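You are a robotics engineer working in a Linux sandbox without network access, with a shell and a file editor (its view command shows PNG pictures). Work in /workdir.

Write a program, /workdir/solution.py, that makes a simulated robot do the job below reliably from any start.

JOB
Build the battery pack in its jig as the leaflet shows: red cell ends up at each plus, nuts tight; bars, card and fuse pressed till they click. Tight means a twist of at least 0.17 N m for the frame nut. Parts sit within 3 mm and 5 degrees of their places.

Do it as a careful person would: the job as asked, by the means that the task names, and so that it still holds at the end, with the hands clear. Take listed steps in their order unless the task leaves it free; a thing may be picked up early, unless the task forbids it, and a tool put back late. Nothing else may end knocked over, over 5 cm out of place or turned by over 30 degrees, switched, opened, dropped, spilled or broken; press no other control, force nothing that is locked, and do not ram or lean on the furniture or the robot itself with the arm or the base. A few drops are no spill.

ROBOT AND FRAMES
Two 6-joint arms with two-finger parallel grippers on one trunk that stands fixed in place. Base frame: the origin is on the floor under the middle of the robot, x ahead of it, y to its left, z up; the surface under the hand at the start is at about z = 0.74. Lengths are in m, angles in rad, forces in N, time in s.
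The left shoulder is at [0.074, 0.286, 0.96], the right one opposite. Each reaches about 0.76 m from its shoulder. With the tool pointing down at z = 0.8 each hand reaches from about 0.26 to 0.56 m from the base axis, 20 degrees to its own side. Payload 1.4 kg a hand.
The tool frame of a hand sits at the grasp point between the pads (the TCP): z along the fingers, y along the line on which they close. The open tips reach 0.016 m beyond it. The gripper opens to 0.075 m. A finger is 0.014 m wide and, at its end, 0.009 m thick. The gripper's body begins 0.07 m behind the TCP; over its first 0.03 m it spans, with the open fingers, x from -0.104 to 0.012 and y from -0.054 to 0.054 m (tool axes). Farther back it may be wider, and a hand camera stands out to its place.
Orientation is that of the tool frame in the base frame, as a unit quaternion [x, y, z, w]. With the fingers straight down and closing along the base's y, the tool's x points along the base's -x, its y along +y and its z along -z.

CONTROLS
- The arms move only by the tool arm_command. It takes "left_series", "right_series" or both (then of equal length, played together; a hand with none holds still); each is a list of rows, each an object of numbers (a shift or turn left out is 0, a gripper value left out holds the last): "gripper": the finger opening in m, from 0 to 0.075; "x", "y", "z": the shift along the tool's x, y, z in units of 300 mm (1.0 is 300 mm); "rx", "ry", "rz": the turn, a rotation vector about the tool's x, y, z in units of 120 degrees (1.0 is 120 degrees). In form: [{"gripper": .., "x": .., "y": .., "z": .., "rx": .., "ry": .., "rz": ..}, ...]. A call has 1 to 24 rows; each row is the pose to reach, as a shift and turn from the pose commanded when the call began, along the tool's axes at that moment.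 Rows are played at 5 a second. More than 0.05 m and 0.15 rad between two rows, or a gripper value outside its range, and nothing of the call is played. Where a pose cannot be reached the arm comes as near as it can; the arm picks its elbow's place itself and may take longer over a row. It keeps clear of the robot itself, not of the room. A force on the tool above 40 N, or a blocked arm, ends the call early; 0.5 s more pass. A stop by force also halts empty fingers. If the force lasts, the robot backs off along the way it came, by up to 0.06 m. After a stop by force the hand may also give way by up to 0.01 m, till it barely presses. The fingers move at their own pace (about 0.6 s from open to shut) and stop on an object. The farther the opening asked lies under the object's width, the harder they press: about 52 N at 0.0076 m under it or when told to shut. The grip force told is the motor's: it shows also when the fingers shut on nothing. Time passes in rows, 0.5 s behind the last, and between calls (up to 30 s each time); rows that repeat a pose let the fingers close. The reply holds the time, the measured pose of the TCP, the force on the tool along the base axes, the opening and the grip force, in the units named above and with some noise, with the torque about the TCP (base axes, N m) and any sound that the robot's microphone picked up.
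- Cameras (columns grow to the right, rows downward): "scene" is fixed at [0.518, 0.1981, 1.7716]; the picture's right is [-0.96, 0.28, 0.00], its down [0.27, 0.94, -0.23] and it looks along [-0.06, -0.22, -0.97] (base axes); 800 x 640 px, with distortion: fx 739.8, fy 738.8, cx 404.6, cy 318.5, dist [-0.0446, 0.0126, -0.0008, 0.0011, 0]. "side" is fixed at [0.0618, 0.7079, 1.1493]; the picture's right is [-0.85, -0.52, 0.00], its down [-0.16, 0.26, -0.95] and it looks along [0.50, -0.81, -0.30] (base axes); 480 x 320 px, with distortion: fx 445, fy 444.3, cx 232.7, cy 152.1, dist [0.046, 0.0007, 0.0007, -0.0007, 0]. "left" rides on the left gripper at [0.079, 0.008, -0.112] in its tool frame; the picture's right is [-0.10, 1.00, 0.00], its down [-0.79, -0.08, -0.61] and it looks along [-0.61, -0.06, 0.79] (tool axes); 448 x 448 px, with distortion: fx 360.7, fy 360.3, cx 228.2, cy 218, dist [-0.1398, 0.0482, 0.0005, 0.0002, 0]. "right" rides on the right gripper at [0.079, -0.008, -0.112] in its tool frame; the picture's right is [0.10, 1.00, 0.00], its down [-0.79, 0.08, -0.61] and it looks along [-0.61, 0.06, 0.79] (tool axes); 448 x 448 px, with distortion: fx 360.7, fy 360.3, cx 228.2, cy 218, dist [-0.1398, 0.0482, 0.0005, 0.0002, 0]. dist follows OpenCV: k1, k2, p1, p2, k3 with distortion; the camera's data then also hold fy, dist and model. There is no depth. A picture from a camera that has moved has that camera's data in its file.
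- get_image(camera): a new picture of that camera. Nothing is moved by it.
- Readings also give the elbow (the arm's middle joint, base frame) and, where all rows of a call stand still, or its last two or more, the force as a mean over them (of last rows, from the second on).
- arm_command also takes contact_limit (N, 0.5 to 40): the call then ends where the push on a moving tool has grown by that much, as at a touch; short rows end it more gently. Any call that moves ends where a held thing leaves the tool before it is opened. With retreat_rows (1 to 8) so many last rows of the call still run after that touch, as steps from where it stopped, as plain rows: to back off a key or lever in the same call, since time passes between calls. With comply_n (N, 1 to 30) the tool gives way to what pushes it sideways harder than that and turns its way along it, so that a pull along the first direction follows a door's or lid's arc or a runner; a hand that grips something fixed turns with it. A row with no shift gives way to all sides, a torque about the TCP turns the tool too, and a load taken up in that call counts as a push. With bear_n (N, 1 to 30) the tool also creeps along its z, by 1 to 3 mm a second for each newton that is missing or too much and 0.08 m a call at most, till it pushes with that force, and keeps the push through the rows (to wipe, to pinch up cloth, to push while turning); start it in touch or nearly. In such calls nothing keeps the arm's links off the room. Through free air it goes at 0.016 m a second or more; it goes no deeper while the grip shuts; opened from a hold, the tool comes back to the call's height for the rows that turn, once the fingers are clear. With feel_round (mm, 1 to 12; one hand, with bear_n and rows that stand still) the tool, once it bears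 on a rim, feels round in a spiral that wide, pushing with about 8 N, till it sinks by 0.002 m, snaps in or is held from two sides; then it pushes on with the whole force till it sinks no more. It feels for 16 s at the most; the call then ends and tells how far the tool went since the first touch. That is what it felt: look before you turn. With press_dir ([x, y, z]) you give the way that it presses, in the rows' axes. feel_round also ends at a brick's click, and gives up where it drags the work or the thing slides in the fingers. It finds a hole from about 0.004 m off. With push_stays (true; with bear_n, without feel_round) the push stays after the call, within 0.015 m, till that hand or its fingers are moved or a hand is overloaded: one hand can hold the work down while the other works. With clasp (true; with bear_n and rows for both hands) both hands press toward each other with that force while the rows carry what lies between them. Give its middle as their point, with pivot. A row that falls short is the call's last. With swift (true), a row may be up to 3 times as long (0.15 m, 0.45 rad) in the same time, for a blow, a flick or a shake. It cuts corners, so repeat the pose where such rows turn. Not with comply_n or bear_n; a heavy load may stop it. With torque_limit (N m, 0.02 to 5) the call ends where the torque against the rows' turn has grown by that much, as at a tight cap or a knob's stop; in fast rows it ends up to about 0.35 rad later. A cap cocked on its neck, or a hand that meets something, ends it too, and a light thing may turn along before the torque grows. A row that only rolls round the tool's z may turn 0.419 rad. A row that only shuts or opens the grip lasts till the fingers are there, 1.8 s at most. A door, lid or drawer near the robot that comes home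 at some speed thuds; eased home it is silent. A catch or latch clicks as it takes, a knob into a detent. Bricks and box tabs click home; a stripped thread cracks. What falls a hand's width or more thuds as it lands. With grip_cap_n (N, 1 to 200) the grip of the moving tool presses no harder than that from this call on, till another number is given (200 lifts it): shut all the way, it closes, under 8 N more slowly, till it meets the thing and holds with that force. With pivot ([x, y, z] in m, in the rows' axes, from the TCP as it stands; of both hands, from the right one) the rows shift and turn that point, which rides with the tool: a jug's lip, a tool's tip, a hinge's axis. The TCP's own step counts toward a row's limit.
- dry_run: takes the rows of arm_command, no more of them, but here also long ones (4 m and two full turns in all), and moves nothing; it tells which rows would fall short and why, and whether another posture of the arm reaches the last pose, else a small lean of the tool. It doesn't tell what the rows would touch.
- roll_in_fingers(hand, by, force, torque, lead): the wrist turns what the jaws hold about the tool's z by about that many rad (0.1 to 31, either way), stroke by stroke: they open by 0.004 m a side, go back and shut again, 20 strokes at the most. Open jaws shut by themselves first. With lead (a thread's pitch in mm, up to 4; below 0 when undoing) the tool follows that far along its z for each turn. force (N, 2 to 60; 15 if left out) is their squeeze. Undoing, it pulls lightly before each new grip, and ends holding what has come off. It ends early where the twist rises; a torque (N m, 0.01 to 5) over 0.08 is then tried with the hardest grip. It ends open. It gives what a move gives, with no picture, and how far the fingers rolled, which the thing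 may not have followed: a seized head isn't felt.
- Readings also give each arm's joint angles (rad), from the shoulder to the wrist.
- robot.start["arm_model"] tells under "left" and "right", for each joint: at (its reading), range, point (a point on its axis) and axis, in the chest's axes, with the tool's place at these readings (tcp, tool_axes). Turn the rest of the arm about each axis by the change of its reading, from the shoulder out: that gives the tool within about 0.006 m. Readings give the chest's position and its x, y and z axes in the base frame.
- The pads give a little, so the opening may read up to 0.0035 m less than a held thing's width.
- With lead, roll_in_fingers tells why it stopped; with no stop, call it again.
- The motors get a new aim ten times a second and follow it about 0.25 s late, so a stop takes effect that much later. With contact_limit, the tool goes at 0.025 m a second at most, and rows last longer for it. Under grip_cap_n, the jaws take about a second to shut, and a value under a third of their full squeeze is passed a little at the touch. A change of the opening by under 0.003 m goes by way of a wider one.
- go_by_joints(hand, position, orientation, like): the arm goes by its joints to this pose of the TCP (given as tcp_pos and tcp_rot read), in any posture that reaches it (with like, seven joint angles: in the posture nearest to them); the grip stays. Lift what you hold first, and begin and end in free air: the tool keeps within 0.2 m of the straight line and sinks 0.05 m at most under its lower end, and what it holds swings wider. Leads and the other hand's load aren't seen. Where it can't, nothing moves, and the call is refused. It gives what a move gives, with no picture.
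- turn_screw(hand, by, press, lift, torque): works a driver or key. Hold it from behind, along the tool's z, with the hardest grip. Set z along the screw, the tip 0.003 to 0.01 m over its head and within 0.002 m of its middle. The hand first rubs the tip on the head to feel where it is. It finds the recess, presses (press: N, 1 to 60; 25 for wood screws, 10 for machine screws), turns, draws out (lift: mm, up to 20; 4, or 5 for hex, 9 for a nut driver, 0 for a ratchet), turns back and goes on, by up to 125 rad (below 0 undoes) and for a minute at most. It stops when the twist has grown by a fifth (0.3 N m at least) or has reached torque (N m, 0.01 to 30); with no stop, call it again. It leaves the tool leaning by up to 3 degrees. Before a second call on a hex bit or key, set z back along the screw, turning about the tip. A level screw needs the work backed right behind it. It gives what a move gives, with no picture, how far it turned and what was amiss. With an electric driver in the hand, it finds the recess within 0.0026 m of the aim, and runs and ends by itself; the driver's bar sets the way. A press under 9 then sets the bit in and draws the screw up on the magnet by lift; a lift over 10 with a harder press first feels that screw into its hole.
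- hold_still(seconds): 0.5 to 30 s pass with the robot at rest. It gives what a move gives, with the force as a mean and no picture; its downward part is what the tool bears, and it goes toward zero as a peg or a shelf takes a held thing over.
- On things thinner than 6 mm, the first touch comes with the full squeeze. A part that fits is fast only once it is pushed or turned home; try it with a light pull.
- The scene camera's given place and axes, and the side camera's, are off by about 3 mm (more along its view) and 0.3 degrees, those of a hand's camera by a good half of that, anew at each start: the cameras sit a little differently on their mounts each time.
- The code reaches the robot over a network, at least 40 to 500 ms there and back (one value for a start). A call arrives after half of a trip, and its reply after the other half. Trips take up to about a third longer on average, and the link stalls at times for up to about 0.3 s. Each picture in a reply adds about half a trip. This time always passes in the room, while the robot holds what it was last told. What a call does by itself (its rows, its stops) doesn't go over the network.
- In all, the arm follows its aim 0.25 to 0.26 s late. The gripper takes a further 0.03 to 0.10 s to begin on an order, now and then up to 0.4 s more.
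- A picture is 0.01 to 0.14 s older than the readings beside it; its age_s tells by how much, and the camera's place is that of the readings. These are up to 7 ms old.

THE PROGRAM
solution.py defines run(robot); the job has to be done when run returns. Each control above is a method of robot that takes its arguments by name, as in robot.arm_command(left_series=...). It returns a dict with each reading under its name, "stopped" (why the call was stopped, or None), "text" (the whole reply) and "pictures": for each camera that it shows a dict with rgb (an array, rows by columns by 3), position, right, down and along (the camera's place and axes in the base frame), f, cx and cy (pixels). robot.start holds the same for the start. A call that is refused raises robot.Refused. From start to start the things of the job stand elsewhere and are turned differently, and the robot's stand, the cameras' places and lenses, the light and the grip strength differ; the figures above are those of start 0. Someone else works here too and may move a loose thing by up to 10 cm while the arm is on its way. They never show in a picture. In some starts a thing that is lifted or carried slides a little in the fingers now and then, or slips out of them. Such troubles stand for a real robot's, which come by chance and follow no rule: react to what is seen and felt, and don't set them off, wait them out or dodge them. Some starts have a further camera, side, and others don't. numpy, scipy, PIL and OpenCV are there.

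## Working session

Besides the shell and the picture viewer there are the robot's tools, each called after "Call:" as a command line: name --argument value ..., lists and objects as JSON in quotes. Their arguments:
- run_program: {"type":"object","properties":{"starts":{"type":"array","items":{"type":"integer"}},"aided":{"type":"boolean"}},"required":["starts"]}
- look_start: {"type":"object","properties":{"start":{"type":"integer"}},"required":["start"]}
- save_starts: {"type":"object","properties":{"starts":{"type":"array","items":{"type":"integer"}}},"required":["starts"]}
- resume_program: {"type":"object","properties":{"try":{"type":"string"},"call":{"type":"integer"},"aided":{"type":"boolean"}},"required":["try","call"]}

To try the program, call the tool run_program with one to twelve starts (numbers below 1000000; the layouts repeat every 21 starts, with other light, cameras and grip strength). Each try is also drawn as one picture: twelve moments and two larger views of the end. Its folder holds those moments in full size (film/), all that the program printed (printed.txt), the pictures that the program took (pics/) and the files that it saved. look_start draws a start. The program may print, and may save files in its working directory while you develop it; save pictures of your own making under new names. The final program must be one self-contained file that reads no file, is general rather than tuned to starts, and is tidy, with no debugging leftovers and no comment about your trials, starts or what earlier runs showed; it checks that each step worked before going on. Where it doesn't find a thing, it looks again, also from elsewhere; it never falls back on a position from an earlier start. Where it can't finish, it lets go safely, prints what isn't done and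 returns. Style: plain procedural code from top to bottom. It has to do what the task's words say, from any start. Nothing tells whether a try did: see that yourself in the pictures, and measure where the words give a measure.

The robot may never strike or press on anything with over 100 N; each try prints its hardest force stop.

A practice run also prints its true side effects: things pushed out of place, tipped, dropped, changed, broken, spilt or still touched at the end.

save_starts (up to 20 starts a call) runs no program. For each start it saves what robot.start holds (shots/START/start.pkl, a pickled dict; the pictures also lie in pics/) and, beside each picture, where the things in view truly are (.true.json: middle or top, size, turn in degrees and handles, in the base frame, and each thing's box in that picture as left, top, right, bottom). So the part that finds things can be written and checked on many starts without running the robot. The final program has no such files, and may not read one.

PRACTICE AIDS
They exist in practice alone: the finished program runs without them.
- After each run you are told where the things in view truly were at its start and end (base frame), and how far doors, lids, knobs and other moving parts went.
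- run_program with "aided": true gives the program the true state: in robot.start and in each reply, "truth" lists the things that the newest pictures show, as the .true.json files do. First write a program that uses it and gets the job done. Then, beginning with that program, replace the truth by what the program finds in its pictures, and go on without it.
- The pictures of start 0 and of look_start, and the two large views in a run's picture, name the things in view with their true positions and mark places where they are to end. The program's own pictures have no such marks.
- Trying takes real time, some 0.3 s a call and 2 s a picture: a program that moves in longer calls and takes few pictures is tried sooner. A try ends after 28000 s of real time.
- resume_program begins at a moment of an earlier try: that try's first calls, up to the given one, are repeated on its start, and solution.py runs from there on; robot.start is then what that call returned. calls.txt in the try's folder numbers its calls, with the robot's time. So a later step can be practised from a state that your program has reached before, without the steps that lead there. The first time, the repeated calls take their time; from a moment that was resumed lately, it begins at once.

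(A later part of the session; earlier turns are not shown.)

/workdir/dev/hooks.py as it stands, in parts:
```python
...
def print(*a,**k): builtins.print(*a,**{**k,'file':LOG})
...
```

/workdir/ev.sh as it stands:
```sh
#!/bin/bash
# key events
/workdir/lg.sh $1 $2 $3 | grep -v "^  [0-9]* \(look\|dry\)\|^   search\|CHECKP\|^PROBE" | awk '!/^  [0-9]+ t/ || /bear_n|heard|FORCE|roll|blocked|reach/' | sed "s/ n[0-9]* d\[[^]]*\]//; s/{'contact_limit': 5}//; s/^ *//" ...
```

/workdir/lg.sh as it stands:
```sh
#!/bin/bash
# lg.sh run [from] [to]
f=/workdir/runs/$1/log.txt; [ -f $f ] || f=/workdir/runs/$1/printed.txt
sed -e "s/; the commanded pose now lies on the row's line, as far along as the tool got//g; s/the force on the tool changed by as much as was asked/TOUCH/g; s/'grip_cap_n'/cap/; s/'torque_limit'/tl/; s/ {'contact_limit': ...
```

```bash
cd /workdir; n=$(grep -n "stuck" runs/029_start135/log.txt | head -1 | cut -d: -f1); sed -n "$((n-75)),$((n+40))p" runs/029_start135/log.txt | grep -v "^   search" | sed -e "s/; the commanded pose.*//; s/stopped in row [0-9]* ([a-z]* hand): //; s/the force on the tool changed by as much as was asked/TOUCH/; s/, 'press_dir': \[[^]]*\]//" | cut -c1-200
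```

```text
  758 t1631 arm_ l n21 d[14.6 49.7 -19.3] got[13.1 48.6 -17.3] F[-0.1 0.6 1.4] gap39.2  
  759 look l hand [-1.4 0.7 0.6 -0.2 -0.2 0.3] red bar 0.78/0.50[-0.2 -0.0 -0.4 -0.0 -0.8 -0.1]
  760 t1633 arm_ l n3 d[1.7 1.3 -17.5] got[1.6 1.2 -17.3] F[-0.9 0.1 0.7] gap39.2  
  761 t1634 arm_ l n5 d[0.0 0.1 -6.1] got[0.1 1.2 -4.5] F[0.3 -0.2 3.4] gap39.2 {'contact_limit': 5} 
      lower red bar [-0.2 -0.4 4.7] -> [-0.2 0.7 0.1][-0.3 -0.4 -0.2]
  762 t1636 arm_ l n3 d[-0.0 -0.0 0.0] got[-0.1 0.1 -0.8] F[0.3 -0.4 0.7] gap46.3  
  763 t1637 arm_ l n3 d[-0.1 -0.2 24.4] got[0.2 -0.7 24.4] F[-0.4 -0.4 -2.3] gap46.3  
  764 look l hand [-0.5 0.0 0.8 -0.2 -0.2 -0.0] red bar 0.92/0.50[-0.0 0.2 -1.7 -0.0 0.0 -0.0]
PICK w40 to node lean 0.00 red bar left at[351.5 345.1 749.6] cost 20.2 legs 2 pitch -25/65 pad[-3.5 0.0 15.0]
  766 t1650 arm_ l n18 d[17.7 -11.1 19.1] got[17.3 -10.1 19.9] F[-0.2 0.0 1.0] gap54.4  
  767 look l hand [-0.2 0.7 -0.8 -0.2 -0.1 -0.1] red bar 0.85/0.95[0.0 -0.3 -0.3 0.3 -0.0 -0.0]
  768 t1652 arm_ l n4 d[-0.8 -1.6 -21.7] got[0.3 -2.0 -22.5] F[0.4 0.6 2.1] gap54.4  
  769 look l hand [0.2 -0.0 0.7 -0.1 0.1 -0.1] 
  770 t1654 arm_ l n3 d[-0.6 -0.1 -18.5] got[0.3 0.6 -18.6] F[-0.3 -0.5 0.7] gap54.4  
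  771 t1656 arm_ l n2 d[-0.7 -0.6 0.0] got[-1.0 -1.0 -0.4] F[0.7 1.0 -0.1] gap54.4  
  772 t1657 arm_ l n3 d[-0.0 0.0 0.0] got[-1.0 0.1 -0.4] F[-0.8 0.7 0.7] gap39.1  
  773 t1658 arm_ l n4 d[-0.0 0.2 39.9] got[-0.3 -0.6 38.2] F[0.9 0.0 -0.3] gap39.1  
PUT red bar [380.0 -180.0 741.6]
  774 t1665 arm_ l n24 d[2.0 -512.2 115.4] got[4.0 -512.0 116.1] F[-0.5 2.2 0.8] gap39.1  
  775 t1667 arm_ l n7 d[-2.4 -2.0 -122.7] got[-2.0 -2.2 -124.0] F[-2.2 3.2 2.8] gap39.1  
  776 look l hand [-0.8 0.3 0.7 0.0 0.1 -0.1] red bar 0.75/0.93[-0.1 -0.0 0.8 -0.1 0.1 0.0]
  777 t1670 arm_ l n3 d[-2.6 -1.4 -15.4] got[-2.0 -1.6 -13.7] F[0.6 1.6 1.6] gap39.1  
  778 t1671 arm_ l n5 d[-0.1 -0.2 -6.2] got[0.7 0.0 -6.4] F[-1.6 3.7 2.9] gap39.1 {'contact_limit': 5} 
      lower red bar [0.4 -0.4 6.4] -> [1.2 -0.2 -0.1][-0.3 -0.0 -0.0]
  779 t1672 arm_ l n2 d[2.4 6.3 1.1] got[1.9 5.0 0.8] F[1.0 -1.1 0.1] gap39.1  
  780 t1674 arm_ l n3 d[0.0 -0.0 -0.0] got[0.0 0.1 0.1] F[-0.3 -1.4 -0.4] gap46.5  
  781 t1675 arm_ l n3 d[0.3 0.6 24.6] got[0.7 0.8 22.9] F[0.6 -3.0 -0.8] gap46.5  
  782 look l hand [0.5 0.5 1.4 -0.2 -0.1 0.0] red bar 0.78/0.90[-1.8 5.4 0.1 -0.0 0.0 -0.5]
PICK w16 to holder lean 0.00 red bar right at[379.6 -174.4 741.5] cost 2.6 legs 1 pitch 25/25 pad[0.0 0.0 15.0]
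  784 t1683 arm_ l n24 d[-116.3 701.9 175.5] got[-119.7 702.1 183.1] F[1.9 1.4 0.8] gap46.5  
  785 t1684 arm_ l n3 d[-55.7 -4.1 12.7] got[-55.6 -3.3 12.3] F[1.4 1.2 1.7] gap46.5  
  786 t1689 arm_ r n20 d[180.4 337.6 -179.6] got[179.4 335.9 -177.9] F[0.7 0.1 1.6] gap29.6  
  787 look r hand [0.5 -0.5 -0.2 0.2 0.0 -0.1] red bar 0.88/0.91[3.8 0.1 0.0 0.0 -0.0 2.3]
  788 t1692 arm_ r n4 d[4.6 1.7 -21.6] got[4.0 2.3 -22.2] F[-1.5 -0.8 2.0] gap29.6  
  789 look r hand [-0.3 -0.6 0.3 0.2 -0.0 -0.1] 
  790 t1694 arm_ r n3 d[-0.1 -1.2 -19.1] got[-0.9 -1.4 -18.7] F[0.4 -0.2 0.4] gap29.6  
  791 t1695 arm_ r n2 d[0.9 0.1 -0.4] got[1.1 0.3 -0.2] F[-1.6 -0.2 1.5] gap29.6  
  792 t1697 arm_ r n3 d[0.0 0.0 0.0] got[-0.3 0.8 -0.6] F[-1.7 -0.5 1.8] gap14.6  
  793 t1698 arm_ r n4 d[-0.0 -0.3 40.0] got[1.0 -1.3 37.9] F[0.4 0.3 -1.7] gap14.6  
  794 t1703 arm_ r n18 d[4.6 335.3 73.1] got[3.4 335.3 78.1] F[0.0 -1.0 2.1] gap14.6  
    AIM [0.0 0.0] 3.9
  795 look r hand [-0.3 -0.6 -0.4 0.1 -0.1 -0.1] yellow bar 1.00/0.95[-0.4 0.3 -0.0 0.0 0.0 0.0] red bar 0.91/0.73[-0.1 -0.3 -0.2 -0.0 0.4 -0.2]
  796 t1706 arm_ r n4 d[0.4 0.4 -20.3] got[-0.6 -0.5 -22.2] F[2.5 2.2 0.3] gap14.6  
  797 t1707 arm_ r n2 d[1.1 0.9 2.1] got[1.3 0.9 0.5] F[0.6 1.2 -0.6] gap14.6  
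  798 look r hand [0.7 -0.3 0.9 -0.1 0.1 -0.1] red bar 0.84/0.66[-0.0 -0.1 0.2 0.1 0.1 0.0]
  799 t1709 arm_ r n2 d[-0.5 0.7 0.1] got[-1.5 0.2 0.1] F[3.9 3.0 0.0] gap14.6  
  800 t1710 arm_ r n2 d[1.0 0.4 0.1] got[1.2 0.2 0.9] F[-0.9 -0.9 -1.0] gap14.6  
  801 t1712 arm_ r n7 d[-0.1 0.2 -7.9] got[1.1 1.9 -0.7] F[-1.6 -3.3 -0.9] gap14.6 {'contact_limit': 5} TOUCH
  802 t1714 arm_ r n6 d[-0.1 0.2 -7.2] got[-1.5 -1.4 -6.3] F[2.6 1.4 3.3] gap14.6 {'contact_limit': 7} 
      lower red bar [0.3 -0.0 7.3] -> [-0.1 0.4 0.3][0.2 0.0 -0.1]
  803 look r hand [-0.2 -0.4 -0.2 0.1 0.0 -0.1] red bar 0.88/0.69[0.0 -0.0 0.1 0.1 -0.0 0.1]
      in? True red bar out 0.8 [0.4 0.3 0.7][0.2 -0.1 0.0]
  804 t1717 arm_ r n10 d[0.0 0.0 -0.0] got[-1.2 -0.4 -1.4] F[3.4 3.5 5.8] gap14.6 {'bear_n': 20, 'feel_round': 3} it sank and bears again, or is held from two sides
  805 t1718 arm_ r n4 d[11.5 13.3 10.5] got[1.5 2.2 1.8] F[-4.8 -6.1 -2.3] gap14.6   heard: pop
  806 t1720 arm_ r n4 d[-18.8 -20.2 -8.4] got[-0.9 -3.0 -0.9] F[2.5 4.3 3.7] gap14.6  
  807 t1722 arm_ r n4 d[10.4 15.1 9.5] got[1.5 2.1 3.2] F[-1.8 -4.3 -1.6] gap14.6  
      bear_down red bar [0.4 0.3 0.7] -> [1.5 2.0 3.4][1.7 -0.5 -0.1]
  808 t1723 arm_ r n3 d[-7.5 -13.8 -5.8] got[-1.0 -2.5 -1.1] F[-3.0 -2.8 -0.5] gap14.6  
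  809 t1724 arm_ r n3 d[-10.1 -8.8 -3.7] got[-3.0 -2.1 -0.8] F[-0.7 -0.8 0.6] gap14.6  
  810 t1726 arm_ r n3 d[0.0 -0.0 -0.0] got[-2.6 -3.5 -2.4] F[1.7 1.6 0.9] gap21.8  
  811 t1727 arm_ r n3 d[0.1 -0.5 24.9] got[-6.7 -8.2 18.1] F[0.2 0.2 -1.4] gap21.7  
  812 look r hand [1.0 -1.1 0.1 0.0 -0.0 0.0] red bar 0.51/0.77[-2.0 0.2 1.4 -0.3 -0.5 -0.3]
      in? False red bar out 2.9 [-4.9 -2.8 2.8][0.3 0.0 -0.6]
      in? False red bar out 2.9 [-4.9 -2.8 2.8][0.3 0.0 -0.6]
PICK w16 to holder lean 0.00 red bar left at[379.5 159.6 826.1] cost 0.2 legs 1 pitch 15/15 pad[0.0 0.0 15.0]
  814 t1734 arm_ r n24 d[-177.3 -657.9 116.3] got[-176.5 -658.7 117.4] F[1.5 -1.7 0.7] gap21.7  
  815 t1740 arm_ l n21 d[186.9 -363.5 -98.3] got[186.9 -362.3 -97.3] F[-1.5 0.6 -0.3] gap30.4  
  816 look l hand [0.4 0.2 0.4 -0.0 0.2 -0.0] holder 0.96/0.79[-0.1 -0.5 0.0 -0.1 -0.0 -0.2] red bar 0.42/0.89[-0.5 2.5 -1.5 -0.3 0.3 0.5] nut 0.82/0.91[0.4 -0.1 0.2 0.0 -0.0 -0.0]
  817 t1742 arm_ l n4 d[-0.7 0.6 -22.2] got[-1.0 0.6 -22.2] F[1.1 -1.7 0.7] gap30.4  
  818 look l hand [-0.9 0.0 0.8 0.1 0.2 0.2] 
  819 t1744 arm_ l n3 d[0.2 0.9 -19.4] got[-0.5 -0.6 -18.5] F[-0.7 -0.3 2.6] gap30.4  
  820 t1746 arm_ l n2 d[0.5 1.4 -0.9] got[0.4 1.1 -0.8] F[0.2 -0.8 0.7] gap30.4  
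  821 t1747 arm_ l n3 d[-0.0 -0.0 0.0] got[3.8 -0.5 -0.1] F[1.2 -0.3 1.7] gap14.8  
  822 t1750 arm_ l n10 d[-0.0 0.0 7.0] got[0.9 0.0 2.2] F[0.2 0.5 -0.6] gap14.8 {'contact_limit': 3} TOUCH
  823 t1751 arm_ l n3 d[-0.0 0.0 -0.0] got[-1.1 0.8 -0.5] F[0.7 -0.1 -1.6] gap21.4  
TROUBLE the red bar is stuck in the pack
CLEAR HANDS
  824 t1753 arm_ l n4 d[0.2 0.5 39.9] got[-0.3 0.8 38.9] F[-0.6 0.2 -1.1] gap21.4  
      in? False red bar out 3.5 [-0.1 -0.9 3.3][0.1 -1.0 -0.3]
      in? False red bar out 3.5 [-0.1 -0.9 3.3][0.1 -1.0 -0.3]
PICK w16 to holder lean 0.00 red bar left at[384.2 161.2 826.5] cost 0.3 legs 1 pitch 5/5 pad[0.0 0.0 15.0]
  826 t1755 arm_ l n3 d[1.4 -2.7 1.8] got[2.1 -3.7 4.1] F[-2.3 1.3 0.3] gap29.8  
  827 look l hand [0.3 0.5 0.3 -0.0 0.0 -0.1] red bar 0.83/0.95[0.6 1.8 -0.3 0.3 0.4 0.1]
  828 t1758 arm_ l n4 d[-0.8 2.2 -22.5] got[-2.5 2.9 -22.2] F[-0.7 0.3 0.6] gap29.8  
  829 look l hand [-1.0 0.3 0.0 -0.1 0.1 0.1] 
  830 t1760 arm_ l n4 d[1.3 0.3 -20.1] got[0.9 0.4 -19.5] F[-0.7 0.1 1.3] gap29.8  
  831 t1762 arm_ l n3 d[0.0 0.0 0.0] got[0.5 0.1 -0.5] F[-1.8 1.0 0.2] gap14.4  
  832 t1765 arm_ l n11 d[0.0 0.0 7.0] got[0.3 -0.4 4.2] F[0.2 -0.2 -1.8] gap14.4 {'contact_limit': 3} 
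  833 t1766 arm_ l n4 d[0.2 0.5 40.0] got[0.2 0.4 40.6] F[-0.2 0.0 -1.1] gap14.4  
  834 t1768 arm_ l n2 d[-0.9 -1.0 -23.6] got[-0.8 -0.3 -20.9] F[-0.4 0.2 -0.1] gap14.4  
    AIM [0.0 0.0] 3.9
  835 look l hand [-0.7 0.1 0.5 -0.1 0.0 0.1] red bar 0.71/0.93[-0.0 0.4 -0.1 -0.3 0.0 -0.1]
  836 t1770 arm_ l n3 d[-0.3 -0.6 -17.2] got[-0.3 -0.9 -17.1] F[0.3 -0.1 0.1] gap14.4  
  837 look l hand [0.2 0.4 0.2 -0.1 0.1 -0.1] red bar 0.76/0.93[0.0 -0.1 -0.0 -0.2 0.1 0.1]
  838 t1772 arm_ l n2 d[-0.7 -0.1 -2.5] got[-1.6 -1.2 -3.3] F[-0.7 0.3 -0.2] gap14.4  
  839 t1773 arm_ l n2 d[1.0 1.1 0.8] got[0.9 1.0 0.6] F[2.5 -0.9 -0.1] gap14.4  
  840 t1776 arm_ l n6 d[-0.0 -0.1 -6.9] got[-0.1 1.0 -5.0] F[-1.9 -0.2 -1.1] gap14.4 {'contact_limit': 5} TOUCH
  841 t1777 arm_ l n2 d[-0.0 -0.0 -1.9] got[0.0 0.1 -0.2] F[-1.1 -0.1 1.8] gap14.4 {'contact_limit': 7} 
      lower red bar [-0.1 -0.1 6.2] -> [-0.0 1.2 1.1][-0.1 0.1 0.2]
  842 look l hand [-0.4 0.4 0.4 -0.0 0.0 -0.0] red bar 0.79/0.93[0.0 -0.1 0.0 -0.1 0.1 0.1]
      in? True red bar out 0.8 [0.4 0.6 0.6][-0.2 0.2 0.3]
  843 t1779 arm_ l n3 d[0.0 -0.0 -0.0] got[-1.2 0.0 -0.1] F[-0.4 0.1 0.4] gap21.3  
  844 t1781 arm_ l n3 d[0.1 0.3 25.0] got[0.6 -0.8 23.0] F[0.4 0.0 -0.8] gap21.3  
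  845 look l hand [0.2 0.1 1.1 0.0 0.0 0.0] red bar 0.83/0.95[0.4 0.4 1.1 0.1 0.3 0.2]
      in? True red bar out 1.2 [0.4 0.4 1.1][0.1 0.3 0.2]
SEAT red  226 real 3635
PICK w60 to holder lean 0.00 card right at[502.6 -187.1 746.6] cost 6.4 legs 1 pitch 54/55 pad[-3.0 0.0 30.0]
  847 t1790 arm_ l n21 d[-189.1 362.7 109.5] got[-189.7 364.0 108.8] F[1.4 0.3 -0.8] gap21.3  
  848 t1794 arm_ r n15 d[293.7 325.5 -167.8] got[292.3 326.0 -166.3] F[-1.0 0.8 2.4] gap74.0  
  849 look r hand [0.6 -0.1 -0.0 0.0 0.2 -0.0] 
  850 t1796 arm_ r n4 d[2.1 -0.4 -21.0] got[2.9 0.9 -21.0] F[-0.3 0.2 0.9] gap74.0  
  851 look r hand [-0.2 -0.0 0.2 0.0 -0.0 0.2] 
  852 t1798 arm_ r n3 d[-0.9 -1.0 -19.9] got[-0.6 -2.1 -20.3] F[-0.8 0.5 1.8] gap74.0  
  853 t1799 arm_ r n2 d[-0.1 1.0 0.6] got[0.1 0.6 0.0] F[-1.0 0.1 1.9] gap74.0  
  854 t1801 arm_ r n3 d[0.0 0.0 0.0] got[1.0 0.3 0.9] F[-1.5 0.0 0.4] gap59.0  
  855 t1802 arm_ r n4 d[0.0 -0.3 39.9] got[-0.7 -1.4 37.2] F[0.7 0.2 -1.7] gap59.0  
```

```bash
cd /workdir; grep -c "heard:.*pop" runs/02[489]_*/log.txt | grep -v ":0"; cat > u2.py <<'E'
import re,glob,numpy as np
pat=re.compile(r'^  (\d+) t\d+ arm_ (\w) n(\d+) d\[([^]]*)\] got\[([^]]*)\] F\[([^]]*)\] gap(\S+) (.*)')
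for f in sorted(glob.glob('runs/029_*/log.txt')):
    rows=[]
    for l in open(f):
        m=pat.match(l)
        rows.append((int(m[1]),m[2],*[np.array(m[k].split(),float) for k in (4,5,6)],float(m[7]),m[8]) if m else l)
    for i,r in enumerate(rows):
        if isinstance(r,tuple) and 'bear_n' in r[6]:
            j=i+1; out=[]
            while isinstance(rows[j],tuple): out.append(rows[j]); j+=1
            if out:
                F=r[4]; n=np.linalg.norm(F)
                print(f[14:17],r[0],r[1],re.findall(r"bear_n': (\d+)",r[6])[0],'feel' if 'feel' in r[6] else '    ',f'gap{r[5]:.0f} F{n:.1f}',' '.join(f"|d{np.linalg.norm(o[2]):.0f} r{o[4]@F/n/n:+.2f}{' POP' if 'pop' in o[6] else ''}" for o in out[:4]), 'SNAP' if 'snap' in r[6] else '', r[6][r[6].find('}')+1:][:50])
E
python u2.py
```

```text
runs/024_start109/log.txt:1
runs/028_start0/log.txt:1
runs/028_start7/log.txt:1
runs/029_start126/log.txt:1
runs/029_start128/log.txt:2
runs/029_start135/log.txt:1
126 276 l 6      gap0 F8.0 |d31 r+0.22 |d25 r-0.15   
126 749 r 20 feel gap15 F10.6 |d18 r+0.14    the right tool went since the first touch: [0.00
126 969 r 20 feel gap59 F5.9 |d4 r+0.00 SNAP  stopped in row 6 (right hand): it sank and bears 
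127 39 l 4      gap56 F7.3 |d13 r-0.23 |d17 r+0.02   
127 42 l 4      gap56 F6.5 |d9 r-0.49   
127 707 r 20 feel gap14 F5.6 |d14 r+0.39 SNAP  stopped in row 8 (right hand): it sank and bears 
128 556 r 20 feel gap15 F6.9 |d14 r+0.26 SNAP  stopped in row 6 (right hand): it sank and bears 
128 579 r 20 feel gap15 F6.0 |d16 r-1.01 |d23 r+0.96 |d17 r-1.15 SNAP  stopped in row 6 (right hand): it sank and bears 
128 621 l 20 feel gap15 F5.0 |d3 r-0.52 |d12 r+0.31 SNAP  stopped in row 6 (left hand): it sank and bears a
128 939 l 25      gap0 F32.0 |d25 r+0.49 |d14 r+0.27 |d4 r+0.06 |d25 r-0.04 SNAP   heard: snap
128 958 r 25      gap0 F32.3 |d13 r+0.40 |d4 r+0.15 |d5 r-0.01 |d25 r-0.07   
128 1034 r 20 feel gap28 F5.0 |d2 r+0.38 SNAP  stopped in row 10 (right hand): it sank and bears
130 562 r 20 feel gap15 F6.2 |d11 r-0.38 |d18 r+0.73 |d13 r-0.37 SNAP  stopped in row 8 (right hand): it sank and bears 
131 37 l 4      gap56 F6.7 |d14 r+0.56   
131 39 l 4      gap56 F6.1 |d15 r-0.68 |d15 r-0.30   
131 42 l 4      gap56 F8.5 |d20 r-0.70 |d24 r+0.57 |d16 r+0.28   
131 604 r 8 feel gap15 F8.7 |d17 r+0.27    the right tool went since the first touch: [-0.0
131 722 l 20 feel gap14 F4.9 |d13 r-0.42 SNAP  stopped in row 6 (left hand): it sank and bears a
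131 744 r 20 feel gap59 F13.1 |d3 r+0.23 SNAP  stopped in row 7 (right hand): the force on the t
133 40 l 4      gap55 F6.7 |d14 r-0.09 |d13 r+0.33   
133 43 l 4      gap55 F7.7 |d14 r-0.58 |d17 r+0.59 |d14 r-0.19   
133 47 l 4      gap55 F6.4 |d7 r+0.30   
133 390 r 6      gap0 F6.7 |d10 r+0.20 |d12 r+0.11 |d25 r-0.11    stops so far: 1, the hardest at 40 N
134 37 l 4      gap56 F6.6 |d9 r-0.00   
134 39 l 4      gap56 F7.2 |d7 r+0.31   
134 41 l 4      gap55 F6.7 |d21 r-0.85 |d22 r+1.12 |d24 r-0.90   
134 711 l 25      gap0 F28.5 |d19 r+0.27 |d9 r+0.06 |d25 r-0.03   
135 151 l 6      gap0 F9.0 |d33 r+0.24 |d25 r-0.11   
135 168 l 6      gap0 F6.2 |d22 r-0.32 |d25 r+0.06   
135 655 l 8 feel gap15 F10.1 |d10 r+0.35 |d15 r-0.17    the left tool went since the first touch: [-0.00
135 671 l 8 feel gap15 F8.0 |d6 r+0.42    the left tool went since the first touch: [-0.00
135 684 l 8 feel gap15 F9.9 |d8 r+0.07    the left tool went since the first touch: [-0.00
135 804 r 20 feel gap15 F7.6 |d20 r-0.89 POP |d29 r+0.78 |d21 r-0.53 SNAP  stopped in row 10 (right hand): it sank and bears
135 988 r 20 feel gap59 F12.0 |d25 r+0.29    right hand out of reach, approached as far as th
137 38 l 4      gap56 F5.7 |d9 r+0.86 |d5 r-0.50 |d19 r-0.17   
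137 42 l 4      gap56 F8.8 |d16 r+0.12   
137 44 l 4      gap56 F6.3 |d21 r-0.29   
137 57 l 4      gap56 F6.9 |d12 r-0.84 |d27 r-0.07   
137 755 r 20 feel gap15 F6.2 |d13 r-0.83 |d21 r+0.11 SNAP  stopped in row 6 (right hand): it sank and bears 
139 33 l 4      gap55 F8.3 |d13 r+0.43   
139 35 l 4      gap55 F5.4 |d4 r+0.47   
139 37 l 4      gap55 F7.2 |d24 r+0.30   
139 594 l 8 feel gap15 F10.1 |d14 r+0.11    the left tool went since the first touch: [-0.00
139 687 r 20 feel gap58 F6.0 |d2 r+0.42 |d9 r+0.21   stopped in row 10 (right hand): it sank and bears
139 703 l 25      gap0 F30.2 |d22 r+0.29 |d16 r+0.02 |d25 r-0.04 SNAP   heard: snap
140 38 r 4      gap55 F6.4 |d4 r+0.86 |d4 r+0.03   
140 608 r 20 feel gap14 F4.8 |d10 r+0.04 SNAP  stopped in row 7 (right hand): it sank and bears 
```

```bash
cd /workdir; ./lg.sh 029_start126 735 800 | grep -v "^   search" | cut -c1-190; ./lg.sh 029_start126 900 945 | grep "in?\|TROUB\|SEAT\|THUMB\|PICK\|heard" | cut -c1-150
```

```text
  735 look r hand [-1.3 1.2 -1.2 0 -0.2 -0.2] red bar 0.88/0.68[-0.2 9.5 -4.1 2.4 0.3 -0.4]
      in? False red bar out 1.4 [-2.5 10.1 0.4][2.8 0.1 -0.1]
  736 t1294 r n2 d[0 -0.2 11.6] got[1.0 -0.1 4.7] F[-0.1 -0.2 -2.2] gap14.9  
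    AIM [1.3 0] 3.9
  737 look r hand [0.4 1.7 0.6 -0.2 -0.1 -0.1] red bar 0.55/0.69[0.0 -0.3 -0.1 -0.3 0 0.1]
  738 t1296 r n3 d[4.3 -8.8 5.2] got[5.2 -8.6 7.2] F[-3.6 -1.3 -0.9] gap14.9  
  739 t1297 r n2 d[-1.0 -0.3 -2.2] got[-0.1 -0.8 -1.5] F[-2.8 -1.7 -0.2] gap14.9  
      SLID red bar 1.4
  740 look r hand [-1.4 1.9 -0.3 -0.1 -0.1 -0.1] red bar 0.82/0.66[0.0 -1.6 0.5 0 0.2 0.1]
  741 t1299 r n2 d[1.2 0.9 -4.6] got[2.2 1.6 -3.0] F[-3.5 -1.2 1.4] gap14.9  
  742 t1300 r n2 d[-1.1 -0.4 -1.5] got[-0.3 0.3 0] F[1.8 1.4 6.1] gap14.9  
  743 t1301 r n2 d[-1.0 -0.8 -1.6] got[0.2 -0.6 -0.3] F[1.9 1.4 9.3] gap14.9  
  744 t1302 r n2 d[-1.3 -0.2 -1.3] got[-1.2 1.3 -0.5] F[1.6 0.2 9.5] gap14.9  
  745 t1303 r n2 d[-0.2 -1.5 -0.9] got[0.8 -1.1 -0.1] F[0.3 0.4 9.2] gap14.9  
  746 t1305 r n7 d[0.1 0.1 -7.9] got[-0.9 0.9 -6.4] F[-2.3 -1.8 0.1] gap14.9 TOUCH TOUCH
  747 t1306 r n2 d[0.0 0 -1.5] got[-0.3 0.1 -0.3] F[0.4 -0.7 1.7] gap14.9 {'contact_limit': 7} 
      lower red bar [2.4 0.4 7.3] -> [1.2 1.3 0.6][0.5 -0.2 0.1]
  748 look r hand [0.3 0.5 -0.6 0 -0.1 0] red bar 0.83/0.65[-0.1 -0.7 0.6 -0.1 0 -0.2]
      in? True red bar out 1.8 [0.6 -0.1 1.6][0.6 -0.2 -0.1]
  749 t1324 r n10 d[0.0 0 0] got[3.2 -2.2 -2.7] F[1.1 2.1 10.3] gap14.9 {'bear_n': 20, 'feel_round': 3}   [0.0005, -0.0001, -0.0005]
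  750 t1325 r n3 d[9.0 11.2 11.2] got[0.8 1.2 2.2] F[1.5 0.3 1.3] gap14.9  
      bear_down red bar [0.6 -0.1 1.6] -> [5.2 -0.2 2.0][3.8 -1.6 0.2]
  751 t1327 r n3 d[0 0 0] got[1.7 -0.4 0.3] F[-1.9 -0.8 0.3] gap21.5  
  752 t1328 r n3 d[-0.1 -0.4 25.1] got[0.6 0.6 22.3] F[-0.4 -0.4 -1.6] gap21.5  
  753 look r hand [-0.5 2.0 0.8 -0.3 0 -0.1] red bar 0.73/0.83[-1.9 -0.2 0.2 -1.2 0 0.1]
      in? False red bar out 3.2 [3.3 -0.5 2.1][2.6 -1.6 0.3]
      in? False red bar out 3.2 [3.3 -0.5 2.1][2.6 -1.6 0.3]
PICK w16 to holder lean 0.00 red bar right at[437.6 -28.3 818.6] cost 1.1 legs 1 pitch 22/20 pad[0.0 0 15.0]
  755 t1331 r n3 d[-2.9 5.3 16.6] got[-1.2 5.7 20.1] F[-4.2 -2.2 -0.5] gap29.4  
  756 look r hand [0 0.8 -0.6 0 -0.1 -0.1] red bar 0.86/0.84[-0.1 -1.4 0.5 -0.5 -0.1 0.1]
  757 t1333 r n4 d[-1.3 -0.5 -24.3] got[-1.3 -2.2 -24.8] F[0.3 0.3 1.2] gap29.4  
  758 look r hand [0.5 0.5 -0.5 0 -0.1 0] 
  759 t1335 r n3 d[0.6 2.4 -19.5] got[1.8 2.9 -19.3] F[0.5 -0.8 1.0] gap29.4  
  760 t1336 r n2 d[-1.2 -0.5 -0.2] got[-1.8 -1.5 -2.1] F[2.1 0.6 -0.4] gap29.4  
  761 t1337 r n2 d[0.6 1.0 1.9] got[1.6 1.5 2.0] F[-0.4 0.1 -1.2] gap29.4  
  762 t1338 r n2 d[-1.0 -0.6 -0.2] got[-0.4 -0.7 -0.1] F[2.5 0.8 -0.8] gap29.4  
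  763 t1339 r n3 d[0 0 0] got[-0.5 0.5 0] F[1.9 1.5 0.1] gap14.8  
  764 t1342 r n10 d[0.0 0 7.0] got[-0.4 -1.0 2.8] F[0.9 0.6 0.4] gap14.8 {'contact_limit': 3} TOUCH TOUCH
  765 t1343 r n3 d[0 0 0] got[0.1 -0.2 -0.1] F[0.5 -0.2 1.5] gap22.1  
TROUBLE the red bar is stuck in the pack
CLEAR HANDS
  766 t1345 r n4 d[-0.2 -0.7 40.1] got[-0.8 -1.0 37.6] F[1.3 0.9 -0.7] gap22.1  
      in? False red bar out 6.4 [2.8 -2.7 5.6][1.8 -1.3 0.1]
      in? False red bar out 6.4 [2.8 -2.7 5.6][1.8 -1.3 0.1]
PICK w16 to holder lean 0.00 red bar left at[437.2 -30.5 822.0] cost 1.4 legs 1 pitch 23/25 pad[0.0 0 17.5]
  768 t1350 r n21 d[-234.9 -477.8 98.5] got[-234.0 -477.6 99.3] F[1.1 -0.8 -1.5] gap22.1  
  769 t1355 l n22 d[234.6 -563.9 -89.8] got[235.3 -564.7 -88.0] F[-4.4 2.3 -0.9] gap29.9  
  770 look l hand [-0.4 -1.4 -0.8 0.1 -0.3 0.2] red bar 0.76/0.94[-0.8 0.3 0.5 1.2 0.4 0.5] nut 0.52/0.86[0.4 -0.2 0.2 0 0 0]
  771 t1357 l n4 d[0.0 -0.2 -22.0] got[0.1 -0.6 -21.4] F[-2.0 2.3 -0.4] gap29.9  
  772 look l hand [1.7 0.3 -0.6 -0.1 -0.1 -0.2] 
  773 t1360 l n4 d[-0.5 -2.0 -20.5] got[-0.7 -1.7 -21.7] F[1.2 -0.8 -0.1] gap29.9  
  774 t1361 l n2 d[0.3 -0.1 1.3] got[1.0 -0.5 1.0] F[-3.3 1.7 0.7] gap29.9  
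  775 t1362 l n2 d[-0.7 0.4 0.4] got[-0.9 -0.1 -0.5] F[2.4 -0.6 0.3] gap29.9  
  776 t1363 l n3 d[0.0 0 0] got[0.8 0.7 -0.1] F[0.6 -0.4 0.9] gap14.6  
  777 t1365 l n11 d[0 0 7.0] got[-0.8 -0.4 1.8] F[1.2 -1.1 0.3] gap14.6 {'contact_limit': 3} TOUCH TOUCH
  778 t1366 l n3 d[0.0 0 0] got[-0.1 -0.3 -0.2] F[-2.3 2.7 0.2] gap21.5  
TROUBLE the red bar is stuck in the pack
CLEAR HANDS
  779 t1368 l n4 d[-0.1 0.9 39.9] got[-0.1 1.4 37.3] F[-1.2 1.7 -1.1] gap21.5  
      in? False red bar out 8.9 [1.6 -1.9 7.7][3.4 -0.6 0.7]
      in? False red bar out 8.9 [1.6 -1.9 7.7][3.4 -0.6 0.7]
PICK w16 to holder lean 0.00 red bar left at[436.0 -30.1 824.3] cost 1.9 legs 1 pitch 32/35 pad[0.0 0 17.5]
  781 t1370 l n3 d[0.6 2.1 4.2] got[0.4 3.6 4.7] F[4.2 -2.5 0.5] gap29.4  
  782 look l hand [0.5 -1.5 0.4 0.2 -0.1 0.1] red bar 0.58/0.95[-0.3 0.7 -1.3 0 0.7 -0.1]
  783 t1372 l n4 d[2.0 -1.2 -21.0] got[1.8 -2.9 -16.2] F[-0.8 0.2 1.3] gap29.4  
  784 t1373 l n2 d[0 1.6 -4.6] got[0.4 1.2 -5.1] F[-1.9 0.3 0.3] gap29.4  
  785 look l hand [-0.5 -0.8 -0.6 0 -0.2 0.1] red bar 0.58/0.94[-0.4 -0.3 -0.4 -0.4 0.3 1.1]
  786 t1376 l n4 d[0.1 -0.2 -20.8] got[1.7 -1.7 -20.2] F[0.6 0.6 1.0] gap29.4  
  787 t1377 l n2 d[-1.8 1.2 -0.4] got[-2.2 1.6 -2.9] F[2.0 -1.0 0] gap29.4  
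  788 t1378 l n2 d[0.4 -0.5 2.5] got[0.4 -0.4 1.6] F[0.3 -0.6 -1.6] gap29.4  
  789 t1379 l n3 d[0 0 0] got[-0.4 -0.4 2.2] F[-1.8 1.9 -0.5] gap14.6  
  790 t1381 l n11 d[0.0 0 7.0] got[0.2 0.1 1.0] F[-0.8 1.3 -0.2] gap14.6 {'contact_limit': 3} TOUCH TOUCH
  791 t1382 l n3 d[0 0 0] got[-0.1 -0.1 -0.1] F[0.0 0 -0.6] gap21.9  
TROUBLE the red bar is stuck in the pack
CLEAR HANDS
  792 t1384 l n4 d[-0.1 0.8 39.9] got[-0.9 1.4 38.2] F[0.1 0.1 -1.5] gap21.9  
      in? False red bar out 10.1 [0.8 -1.9 9.1][2.9 0.3 1.3]
      in? False red bar out 10.1 [0.8 -1.9 9.1][2.9 0.3 1.3]
PICK w16 to holder lean 0.00 red bar right at[435.3 -30.3 825.8] cost 2.1 legs 1 pitch 38/35 pad[0 0 17.5]
  794 t1390 l n22 d[-235.6 560.9 87.5] got[-236.3 561.5 87.7] F[-0.6 -1.7 -1.9] gap21.9  
  795 t1394 r n21 d[233.7 476.4 -92.4] got[232.6 476.5 -91.3] F[-4.3 -1.7 -0.4] gap29.7  
  796 look r hand [0.2 1.2 -0.2 -0.1 -0.1 0.2] red bar 0.69/0.73[-0.2 0.4 -0.7 0.9 0.4 -0.2]
  797 t1396 r n4 d[2.3 0.6 -21.9] got[3.8 1.3 -23.5] F[1.0 1.8 1.2] gap29.7  
  798 look r hand [-0.7 1.7 0.7 -0.3 -0.1 -0.2] red bar 0.44/0.62[0.1 0.6 -0.6 0 -0.3 0.2]
  799 t1398 r n3 d[0.1 -0.8 -18.8] got[1.8 -1.0 -17.6] F[-1.5 -0.7 1.4] gap29.7  
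  800 t1399 r n2 d[-2.0 0.4 -1.4] got[-1.0 0.1 -1.8] F[-1.1 -0.2 0.6] gap29.7  
TROUBLE the red bar is stuck in the pack
      in? False red bar out 7.0 [-1.1 -0.2 6.3][1.6 0.8 1.2]
      in? False red bar out 7.0 [-1.1 -0.2 6.3][1.6 0.8 1.2]
PICK w16 to holder lean 0.00 red bar right at[433.3 -28.8 823.6] cost 12.1 legs 1 pitch 36/35 pad[0 0 17.5]
  931 t1628 r n10 d[0.0 0 0] got[0.7 0 -4.2] F[-0.8 -1.5 1.4] gap14.3 {'bear_n': 8, 'feel_round': 4} SANK  [0.0001, -0.0005, -0.0006] heard: snap SANK
      in? True red bar out 0.3 [0 -1.2 0.2][0.2 -0.2 -0.2]
      in? True red bar out 0.6 [0.3 -0.9 0.4][0.2 -1.1 0.1]
SEAT red  377 real 3310
PICK w60 to holder lean 0.00 card right at[551.0 -379.4 740.1] cost 5.4 legs 1 pitch 43/45 pad[-7.0 0 30.0]
```

```bash
cd /workdir; ./ev.sh 029_start128 625 1040 | cut -c1-150
```

```text
625 t1209 l got[-3.8 2.9 22.9] F[0.6 -0.4 -1.3] gap22.0   heard: pop
in? True red bar out 1.1 [-0.1 0.7 0.9][-0.3 0.7 -0.2]
THUMB red bar left z [ 0.  0. -1.] x [-0.34 -0.94 -0.  ]
632 t1222 l got[-0.1 -0.3 -2.5] F[-0.2 0.1 2.2] gap0.0 TOUCH heard: snap TOUCH
in? True red bar out 0.4 [-0.2 0.3 0][0.5 1.1 -0.1]
SEAT red  61 real 2625
PICK w6 to holder lean -0.23 card right at[499.1 -232.9 741.4] cost 10.0 legs 1 pitch 10/10 pad[0.0 0 34.0]
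AIM [-0.7 0] 13.7
TROUBLE the right hand is held up
CLEAR HANDS
PUT card [499.7 -232.7 741.1]
AIM [-0.7 0] 12.6
lower card [0 0.3 15.5] -> [0.8 -0.2 5.0][0.1 -0.8 0.2]
in? True card out 5.4 [0.2 -0.6 5.4][-0.1 -0.8 0.2]
PICK w6 to holder lean -0.23 card right at[499.7 -233.1 741.8] cost 10.1 legs 1 pitch 19/20 pad[0.0 0 34.0]
AIM [-0.7 0] 13.7
SLID card 1.4
lower card [-0.3 -0.7 16.1] -> [-0.1 1.2 11.8][-0.1 -12.9 -0.7]
in? False card out 13.7 [-1.0 0.1 13.2][0.4 -12.7 -0.8]
AIM [-2.0 0] 13.7
lower card [-1.0 0 14.0] -> [-1.1 0.1 12.9][0.2 -13.6 -0.4]
in? False card out 14.0 [-1.4 -0.7 13.5][0.3 -13.4 -0.5]
AIM [0.6 0] 13.7
TROUBLE the right hand is held up
CLEAR HANDS
PUT card [499.8 -232.7 741.2]
AIM [-0.7 0] 13.6
lower card [0.2 0 15.7] -> [0.5 0.3 14.9][0 -13.2 -0.4]
in? False card out 15.4 [-0.5 -0.2 15.0][0 -13.2 -0.5]
AIM [-2.0 0] 14.4
lower card [-0.3 0.9 17.4] -> [0.4 0.9 18.1][0.2 -13.6 -0.1]
in? False card out 19.6 [0.0 0.8 19.1][0.3 -13.7 -0.1]
AIM [0.6 0] 16.6
lower card [0.2 0.1 19.4] -> [0.0 -0.3 14.7][-0.1 -12.9 -0.3]
in? False card out 15.3 [-0.6 -0.7 15.0][-0.1 -12.8 -0.4]
AIM [-0.7 1.2] 16.6
lower card [0.3 1.5 19.6] -> [1.0 1.6 18.9][-0.2 -13.5 0.3]
in? False card out 20.1 [0.6 1.2 19.7][-0.2 -13.6 0.3]
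AIM [-0.7 -1.2] 16.6
lower card [0.3 -1.3 18.4] -> [-0.1 -1.5 14.0][0.2 -12.8 -0.4]
in? False card out 15.2 [-0.5 -1.3 14.7][0.3 -12.8 -0.3]
AIM [-3.3 0] 16.6
lower card [-2.2 0.3 18.9] -> [-2.0 0.7 18.9][0.2 -13.3 0.1]
in? False card out 20.2 [-2.4 0 19.7][0.4 -13.4 0]
AIM [1.9 0] 16.6
lower card [2.1 -0.4 19.4] -> [0.8 0.3 19.8][-0.1 -13.1 0.1]
in? False card out 20.7 [0.3 0.1 20.3][0 -13.1 0.2]
AIM [-2.0 1.2] 16.6
lower card [-0.6 1.4 19.2] -> [-1.7 1.8 19.6][-0.1 -13.3 -0.1]
in? False card out 20.4 [-2.2 0.5 20.0][0.1 -13.3 -0.3]
AIM [0.6 -1.2] 16.6
lower card [1.5 -0.7 19.5] -> [2.3 -0.1 19.0][0.7 -13.0 0.2]
in? False card out 20.3 [1.4 -0.5 19.5][1.0 -13.0 0]
AIM [-2.0 -1.2] 16.6
lower card [-0.9 -1.3 19.1] -> [-0.2 -1.1 15.3][-0.1 -13.5 -0.4]
in? False card out 16.2 [-0.9 -1.6 15.9][-0.1 -13.5 -0.4]
AIM [0.6 1.2] 16.6
lower card [1.5 1.3 19.8] -> [2.3 1.5 20.2][-0.3 -13.1 0.3]
in? False card out 20.8 [1.7 1.3 20.3][-0.2 -13.1 0.3]
AIM [-4.7 0] 16.6
lower card [-3.8 0.5 19.3] -> [-3.8 0.9 19.5][0.3 -13.2 0.1]
in? False card out 20.9 [-4.1 0.8 20.2][0.6 -13.1 0]
AIM [3.3 0] 16.6
lower card [5.4 1.0 19.1] -> [5.8 1.7 19.6][0.3 -13.7 0.1]
in? False card out 20.5 [5.3 0.7 19.9][0.4 -13.7 0]
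AIM [-0.7 0] 16.6
lower card [0.6 0.3 19.4] -> [0.4 0.5 19.4][0.2 -13.1 0.2]
in? False card out 20.5 [0.2 -0.1 20.0][0.4 -13.1 0]
TROUBLE the card does not go into its place
PUT card [499.8 -232.6 741.5]
AIM [-0.7 0] 12.6
TROUBLE the right hand is held up
LOSE card [498.8 -230.9 760.9]
PICK w60 to node lean 0.00 card right at[489.3 -229.5 757.2] cost 26.7 legs 2 pitch 11/10 pad[-7.0 0 30.0]
PUT card [335.0 -258.5 740.6]
lower card [0.9 0.6 4.8] -> [1.6 0.7 -1.0][0.0 -0.2 0.2]
PICK w60 to holder lean 0.23 card right at[335.8 -258.2 740.6] cost 17.3 legs 1 pitch -15/75 pad[-7.0 0 30.0]
AIM [-0.7 0] 13.7
lower card [-1.5 0 16.3] -> [0.0 0.6 6.7][0.0 12.5 0.1]
in? True card out 7.7 [0 0.5 7.3][0.3 12.2 0]
in? True card out 1.8 [-0.6 0.3 1.6][-0.2 2.7 0.2]
THUMB card left z [ 0.77 -0.   -0.64] x [-0.64 -0.   -0.77]
939 t1688 l got[18.7 0.3 -10.3] F[-16.7 5.3 26.8] gap0.0 {'bear_n': 25}  heard: snap
TROUBLE the card is not fast in its place
CLEAR HANDS
in? True card out 0 [0.0 0 0][0.0 0 0]
THUMB card right z [ 0.34  0.   -0.94] x [0.94 0.   0.34]
953 t1715 r got[-0.5 0.1 -0.5] F[0.8 0.3 1.2] gap0.0   right hand out of reach, approached as far as the arm can: row 2 (row 2: joint 6 at its end (1 
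955 t1717 r got[-0.8 -0.8 -1.1] F[1.1 1.8 -0.4] gap0.0   right hand out of reach, approached as far as the arm can: row 2 (row 2: joint 6 at its end (
958 t1726 r got[1.3 -1.3 -4.9] F[-16.5 -3.9 27.5] gap0.0 {'bear_n': 25} 
in? True card out -1.5 [-0.7 -0.3 -1.6][0.2 0.3 0.3]
SEAT card 506 real 3438
PICK w29 to holder lean 0.00 fuse right at[446.9 -243.3 741.1] cost 9.2 legs 1 pitch 50/-40 pad[7.6 0 26.0]
AIM [-0.7 0] 11
SLID fuse 1.4
lower fuse [-0.7 0.4 14.1] -> [1.5 1.1 10.8][0.3 -0.9 -0.2]
in? False fuse out 11.3 [0.2 0.5 11.2][0.2 -1.6 0]
AIM [-2.0 0] 11.0
SLID fuse 6.0
TROUBLE the right hand is held up
CLEAR HANDS
PUT fuse [394.8 -184.0 740.8]
lower fuse [-0.4 -1.4 4.3] -> [2.3 -2.0 0.6][-0.4 -1.0 -0.6]
PICK w29 to holder lean 0.00 fuse right at[394.8 -184.0 740.8] cost 13.9 legs 1 pitch 55/-35 pad[7.6 0 26.0]
TROUBLE the fuse is not where it was
CLEAR HANDS
PICK w29 to holder lean 0.00 fuse right at[407.6 -188.9 740.9] cost 17.9 legs 1 pitch 70/-20 pad[7.6 0 26.0]
AIM [-0.7 0] 11
lower fuse [-0.3 0.1 13.5] -> [0.7 0.9 3.7][0.2 -0.6 0.1]
in? True fuse out 4.7 [0.2 0.4 4.6][0.3 -0.6 0.1]
1034 t1865 r got[-0.2 0.8 -6.2] F[-2.7 -0.9 4.1] gap27.6 {'bear_n': 20, 'feel_round': 3} SANK  [-0.0015, 0.0006, -0.0059] heard: snap SANK
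bear_down fuse [0.2 0.4 4.6] -> [2.9 0.2 -0.7][-0.8 -3.9 -0.7]
in? True fuse out -0.7 [-2.8 0 -1.0][0.1 4.6 0.2]
SEAT fuse 138 real 3679
```

```bash
cd /workdir; cat > u3.py <<'E'
import re,glob,sys
for kind in ('card','fuse'):
  for f in sorted(glob.glob(f'runs/{sys.argv[1]}_*/log.txt'),key=lambda f:int(f.split('start')[1].split('/')[0])%21):
    st=int(f.split('start')[1].split('/')[0]); out=[]; on=False
    for l in open(f):
        if l.startswith('PICK'):
            on=f' {kind} ' in l
            if on:
                m=re.match(r'PICK w(\d+) to (\w+).* lean (\S+) \w+ (\w).* cost (\S+) legs \d pitch (\S+) pad\[(\S+) \S+ (\S+)\]',l); out.append(f"\n      w{m[1]} {m[4]} {m[2]} ln{m[3]} c{m[5]} p{m[6]} pad{m[7]},{m[8]}: ")
        elif l.startswith('SEAT') and on: out.append(' SEAT'); on=False
        elif on:
            m=re.match(r' +in\? (\w+) \w+ out (\S+)',l)
            if m: out.append(('*' if m[1]=='True' else '')+m[2]+' ')
            if l.startswith('TROUBLE'): out.append('!'+l[12:40].strip()+' ')
            if l.startswith('THUMB'): out.append('THUMB ')
    s=''.join(out)
    if s: print(kind,f[5:8],st,'L',st%21,s[6:700])
E
python u3.py '02[489]'
```

```text
card 029 126 L 0  w60 r holder ln0.00 c5.4 p43/45 pad-7.0,30.0: 14.2 *1.9 *0.6  SEAT
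card 028 0 L 0  w60 r holder ln0.00 c5.1 p43/45 pad-6.0,30.0: 13.4 *2.6 0.9 0.9 
      w60 r holder ln0.00 c6.4 p59/50 pad-6.0,30.0: !card is stuck in the pack *2.3 THUMB 2.8 !card is not fast in its plac *2.8 2.8 THUMB *1.4  SEAT
card 029 127 L 1  w60 r holder ln0.00 c4.7 p38/40 pad-7.0,30.0: 12.2 *1.9 *0.9  SEAT
card 028 23 L 2  w6 r holder ln-0.23 c10.5 p5/5 pad0.0,34.0: *8.8 3.8 3.8 
      w60 l holder ln0.00 c7.4 p68/60 pad0.0,30.0: !card is not where it was !ard is to be seen !ard is to be seen 
card 029 128 L 2  w6 r holder ln-0.23 c10.0 p10/10 pad0.0,34.0: !right hand is held up *5.4 
      w6 r holder ln-0.23 c10.1 p19/20 pad0.0,34.0: 13.7 14.0 !right hand is held up 15.4 19.6 15.3 20.1 15.2 20.2 20.7 20.4 20.3 16.2 20.8 20.9 20.5 20.5 !card does not go into its pl !right hand is held up 
      w60 r node ln0.00 c26.7 p11/10 pad-7.0,30.0: 
      w60 r holder ln0.23 c17.3 p-15/75 pad-7.0,30.0: *7.7 *1.8 THUMB !card is not fast in its plac *0.0 THUMB *-1.5  SEATTraceback (most recent call last):
  File "/workdir/u3.py", line 9, in <module>
    m=re.match(r'PICK w(\d+) to (\w+).* lean (\S+) \w+ (\w).* cost (\S+) legs \d pitch (\S+) pad\[(\S+) \S+ (\S+)\]',l); out.append(f"\n      w{m[1]} {m[4]} {m[2]} ln{m[3]} c{m[5]} p{m[6]} pad{m[7]},{m[8]}: ")
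                                                                                                                                                ~^^^
TypeError: 'NoneType' object is not subscriptable
```

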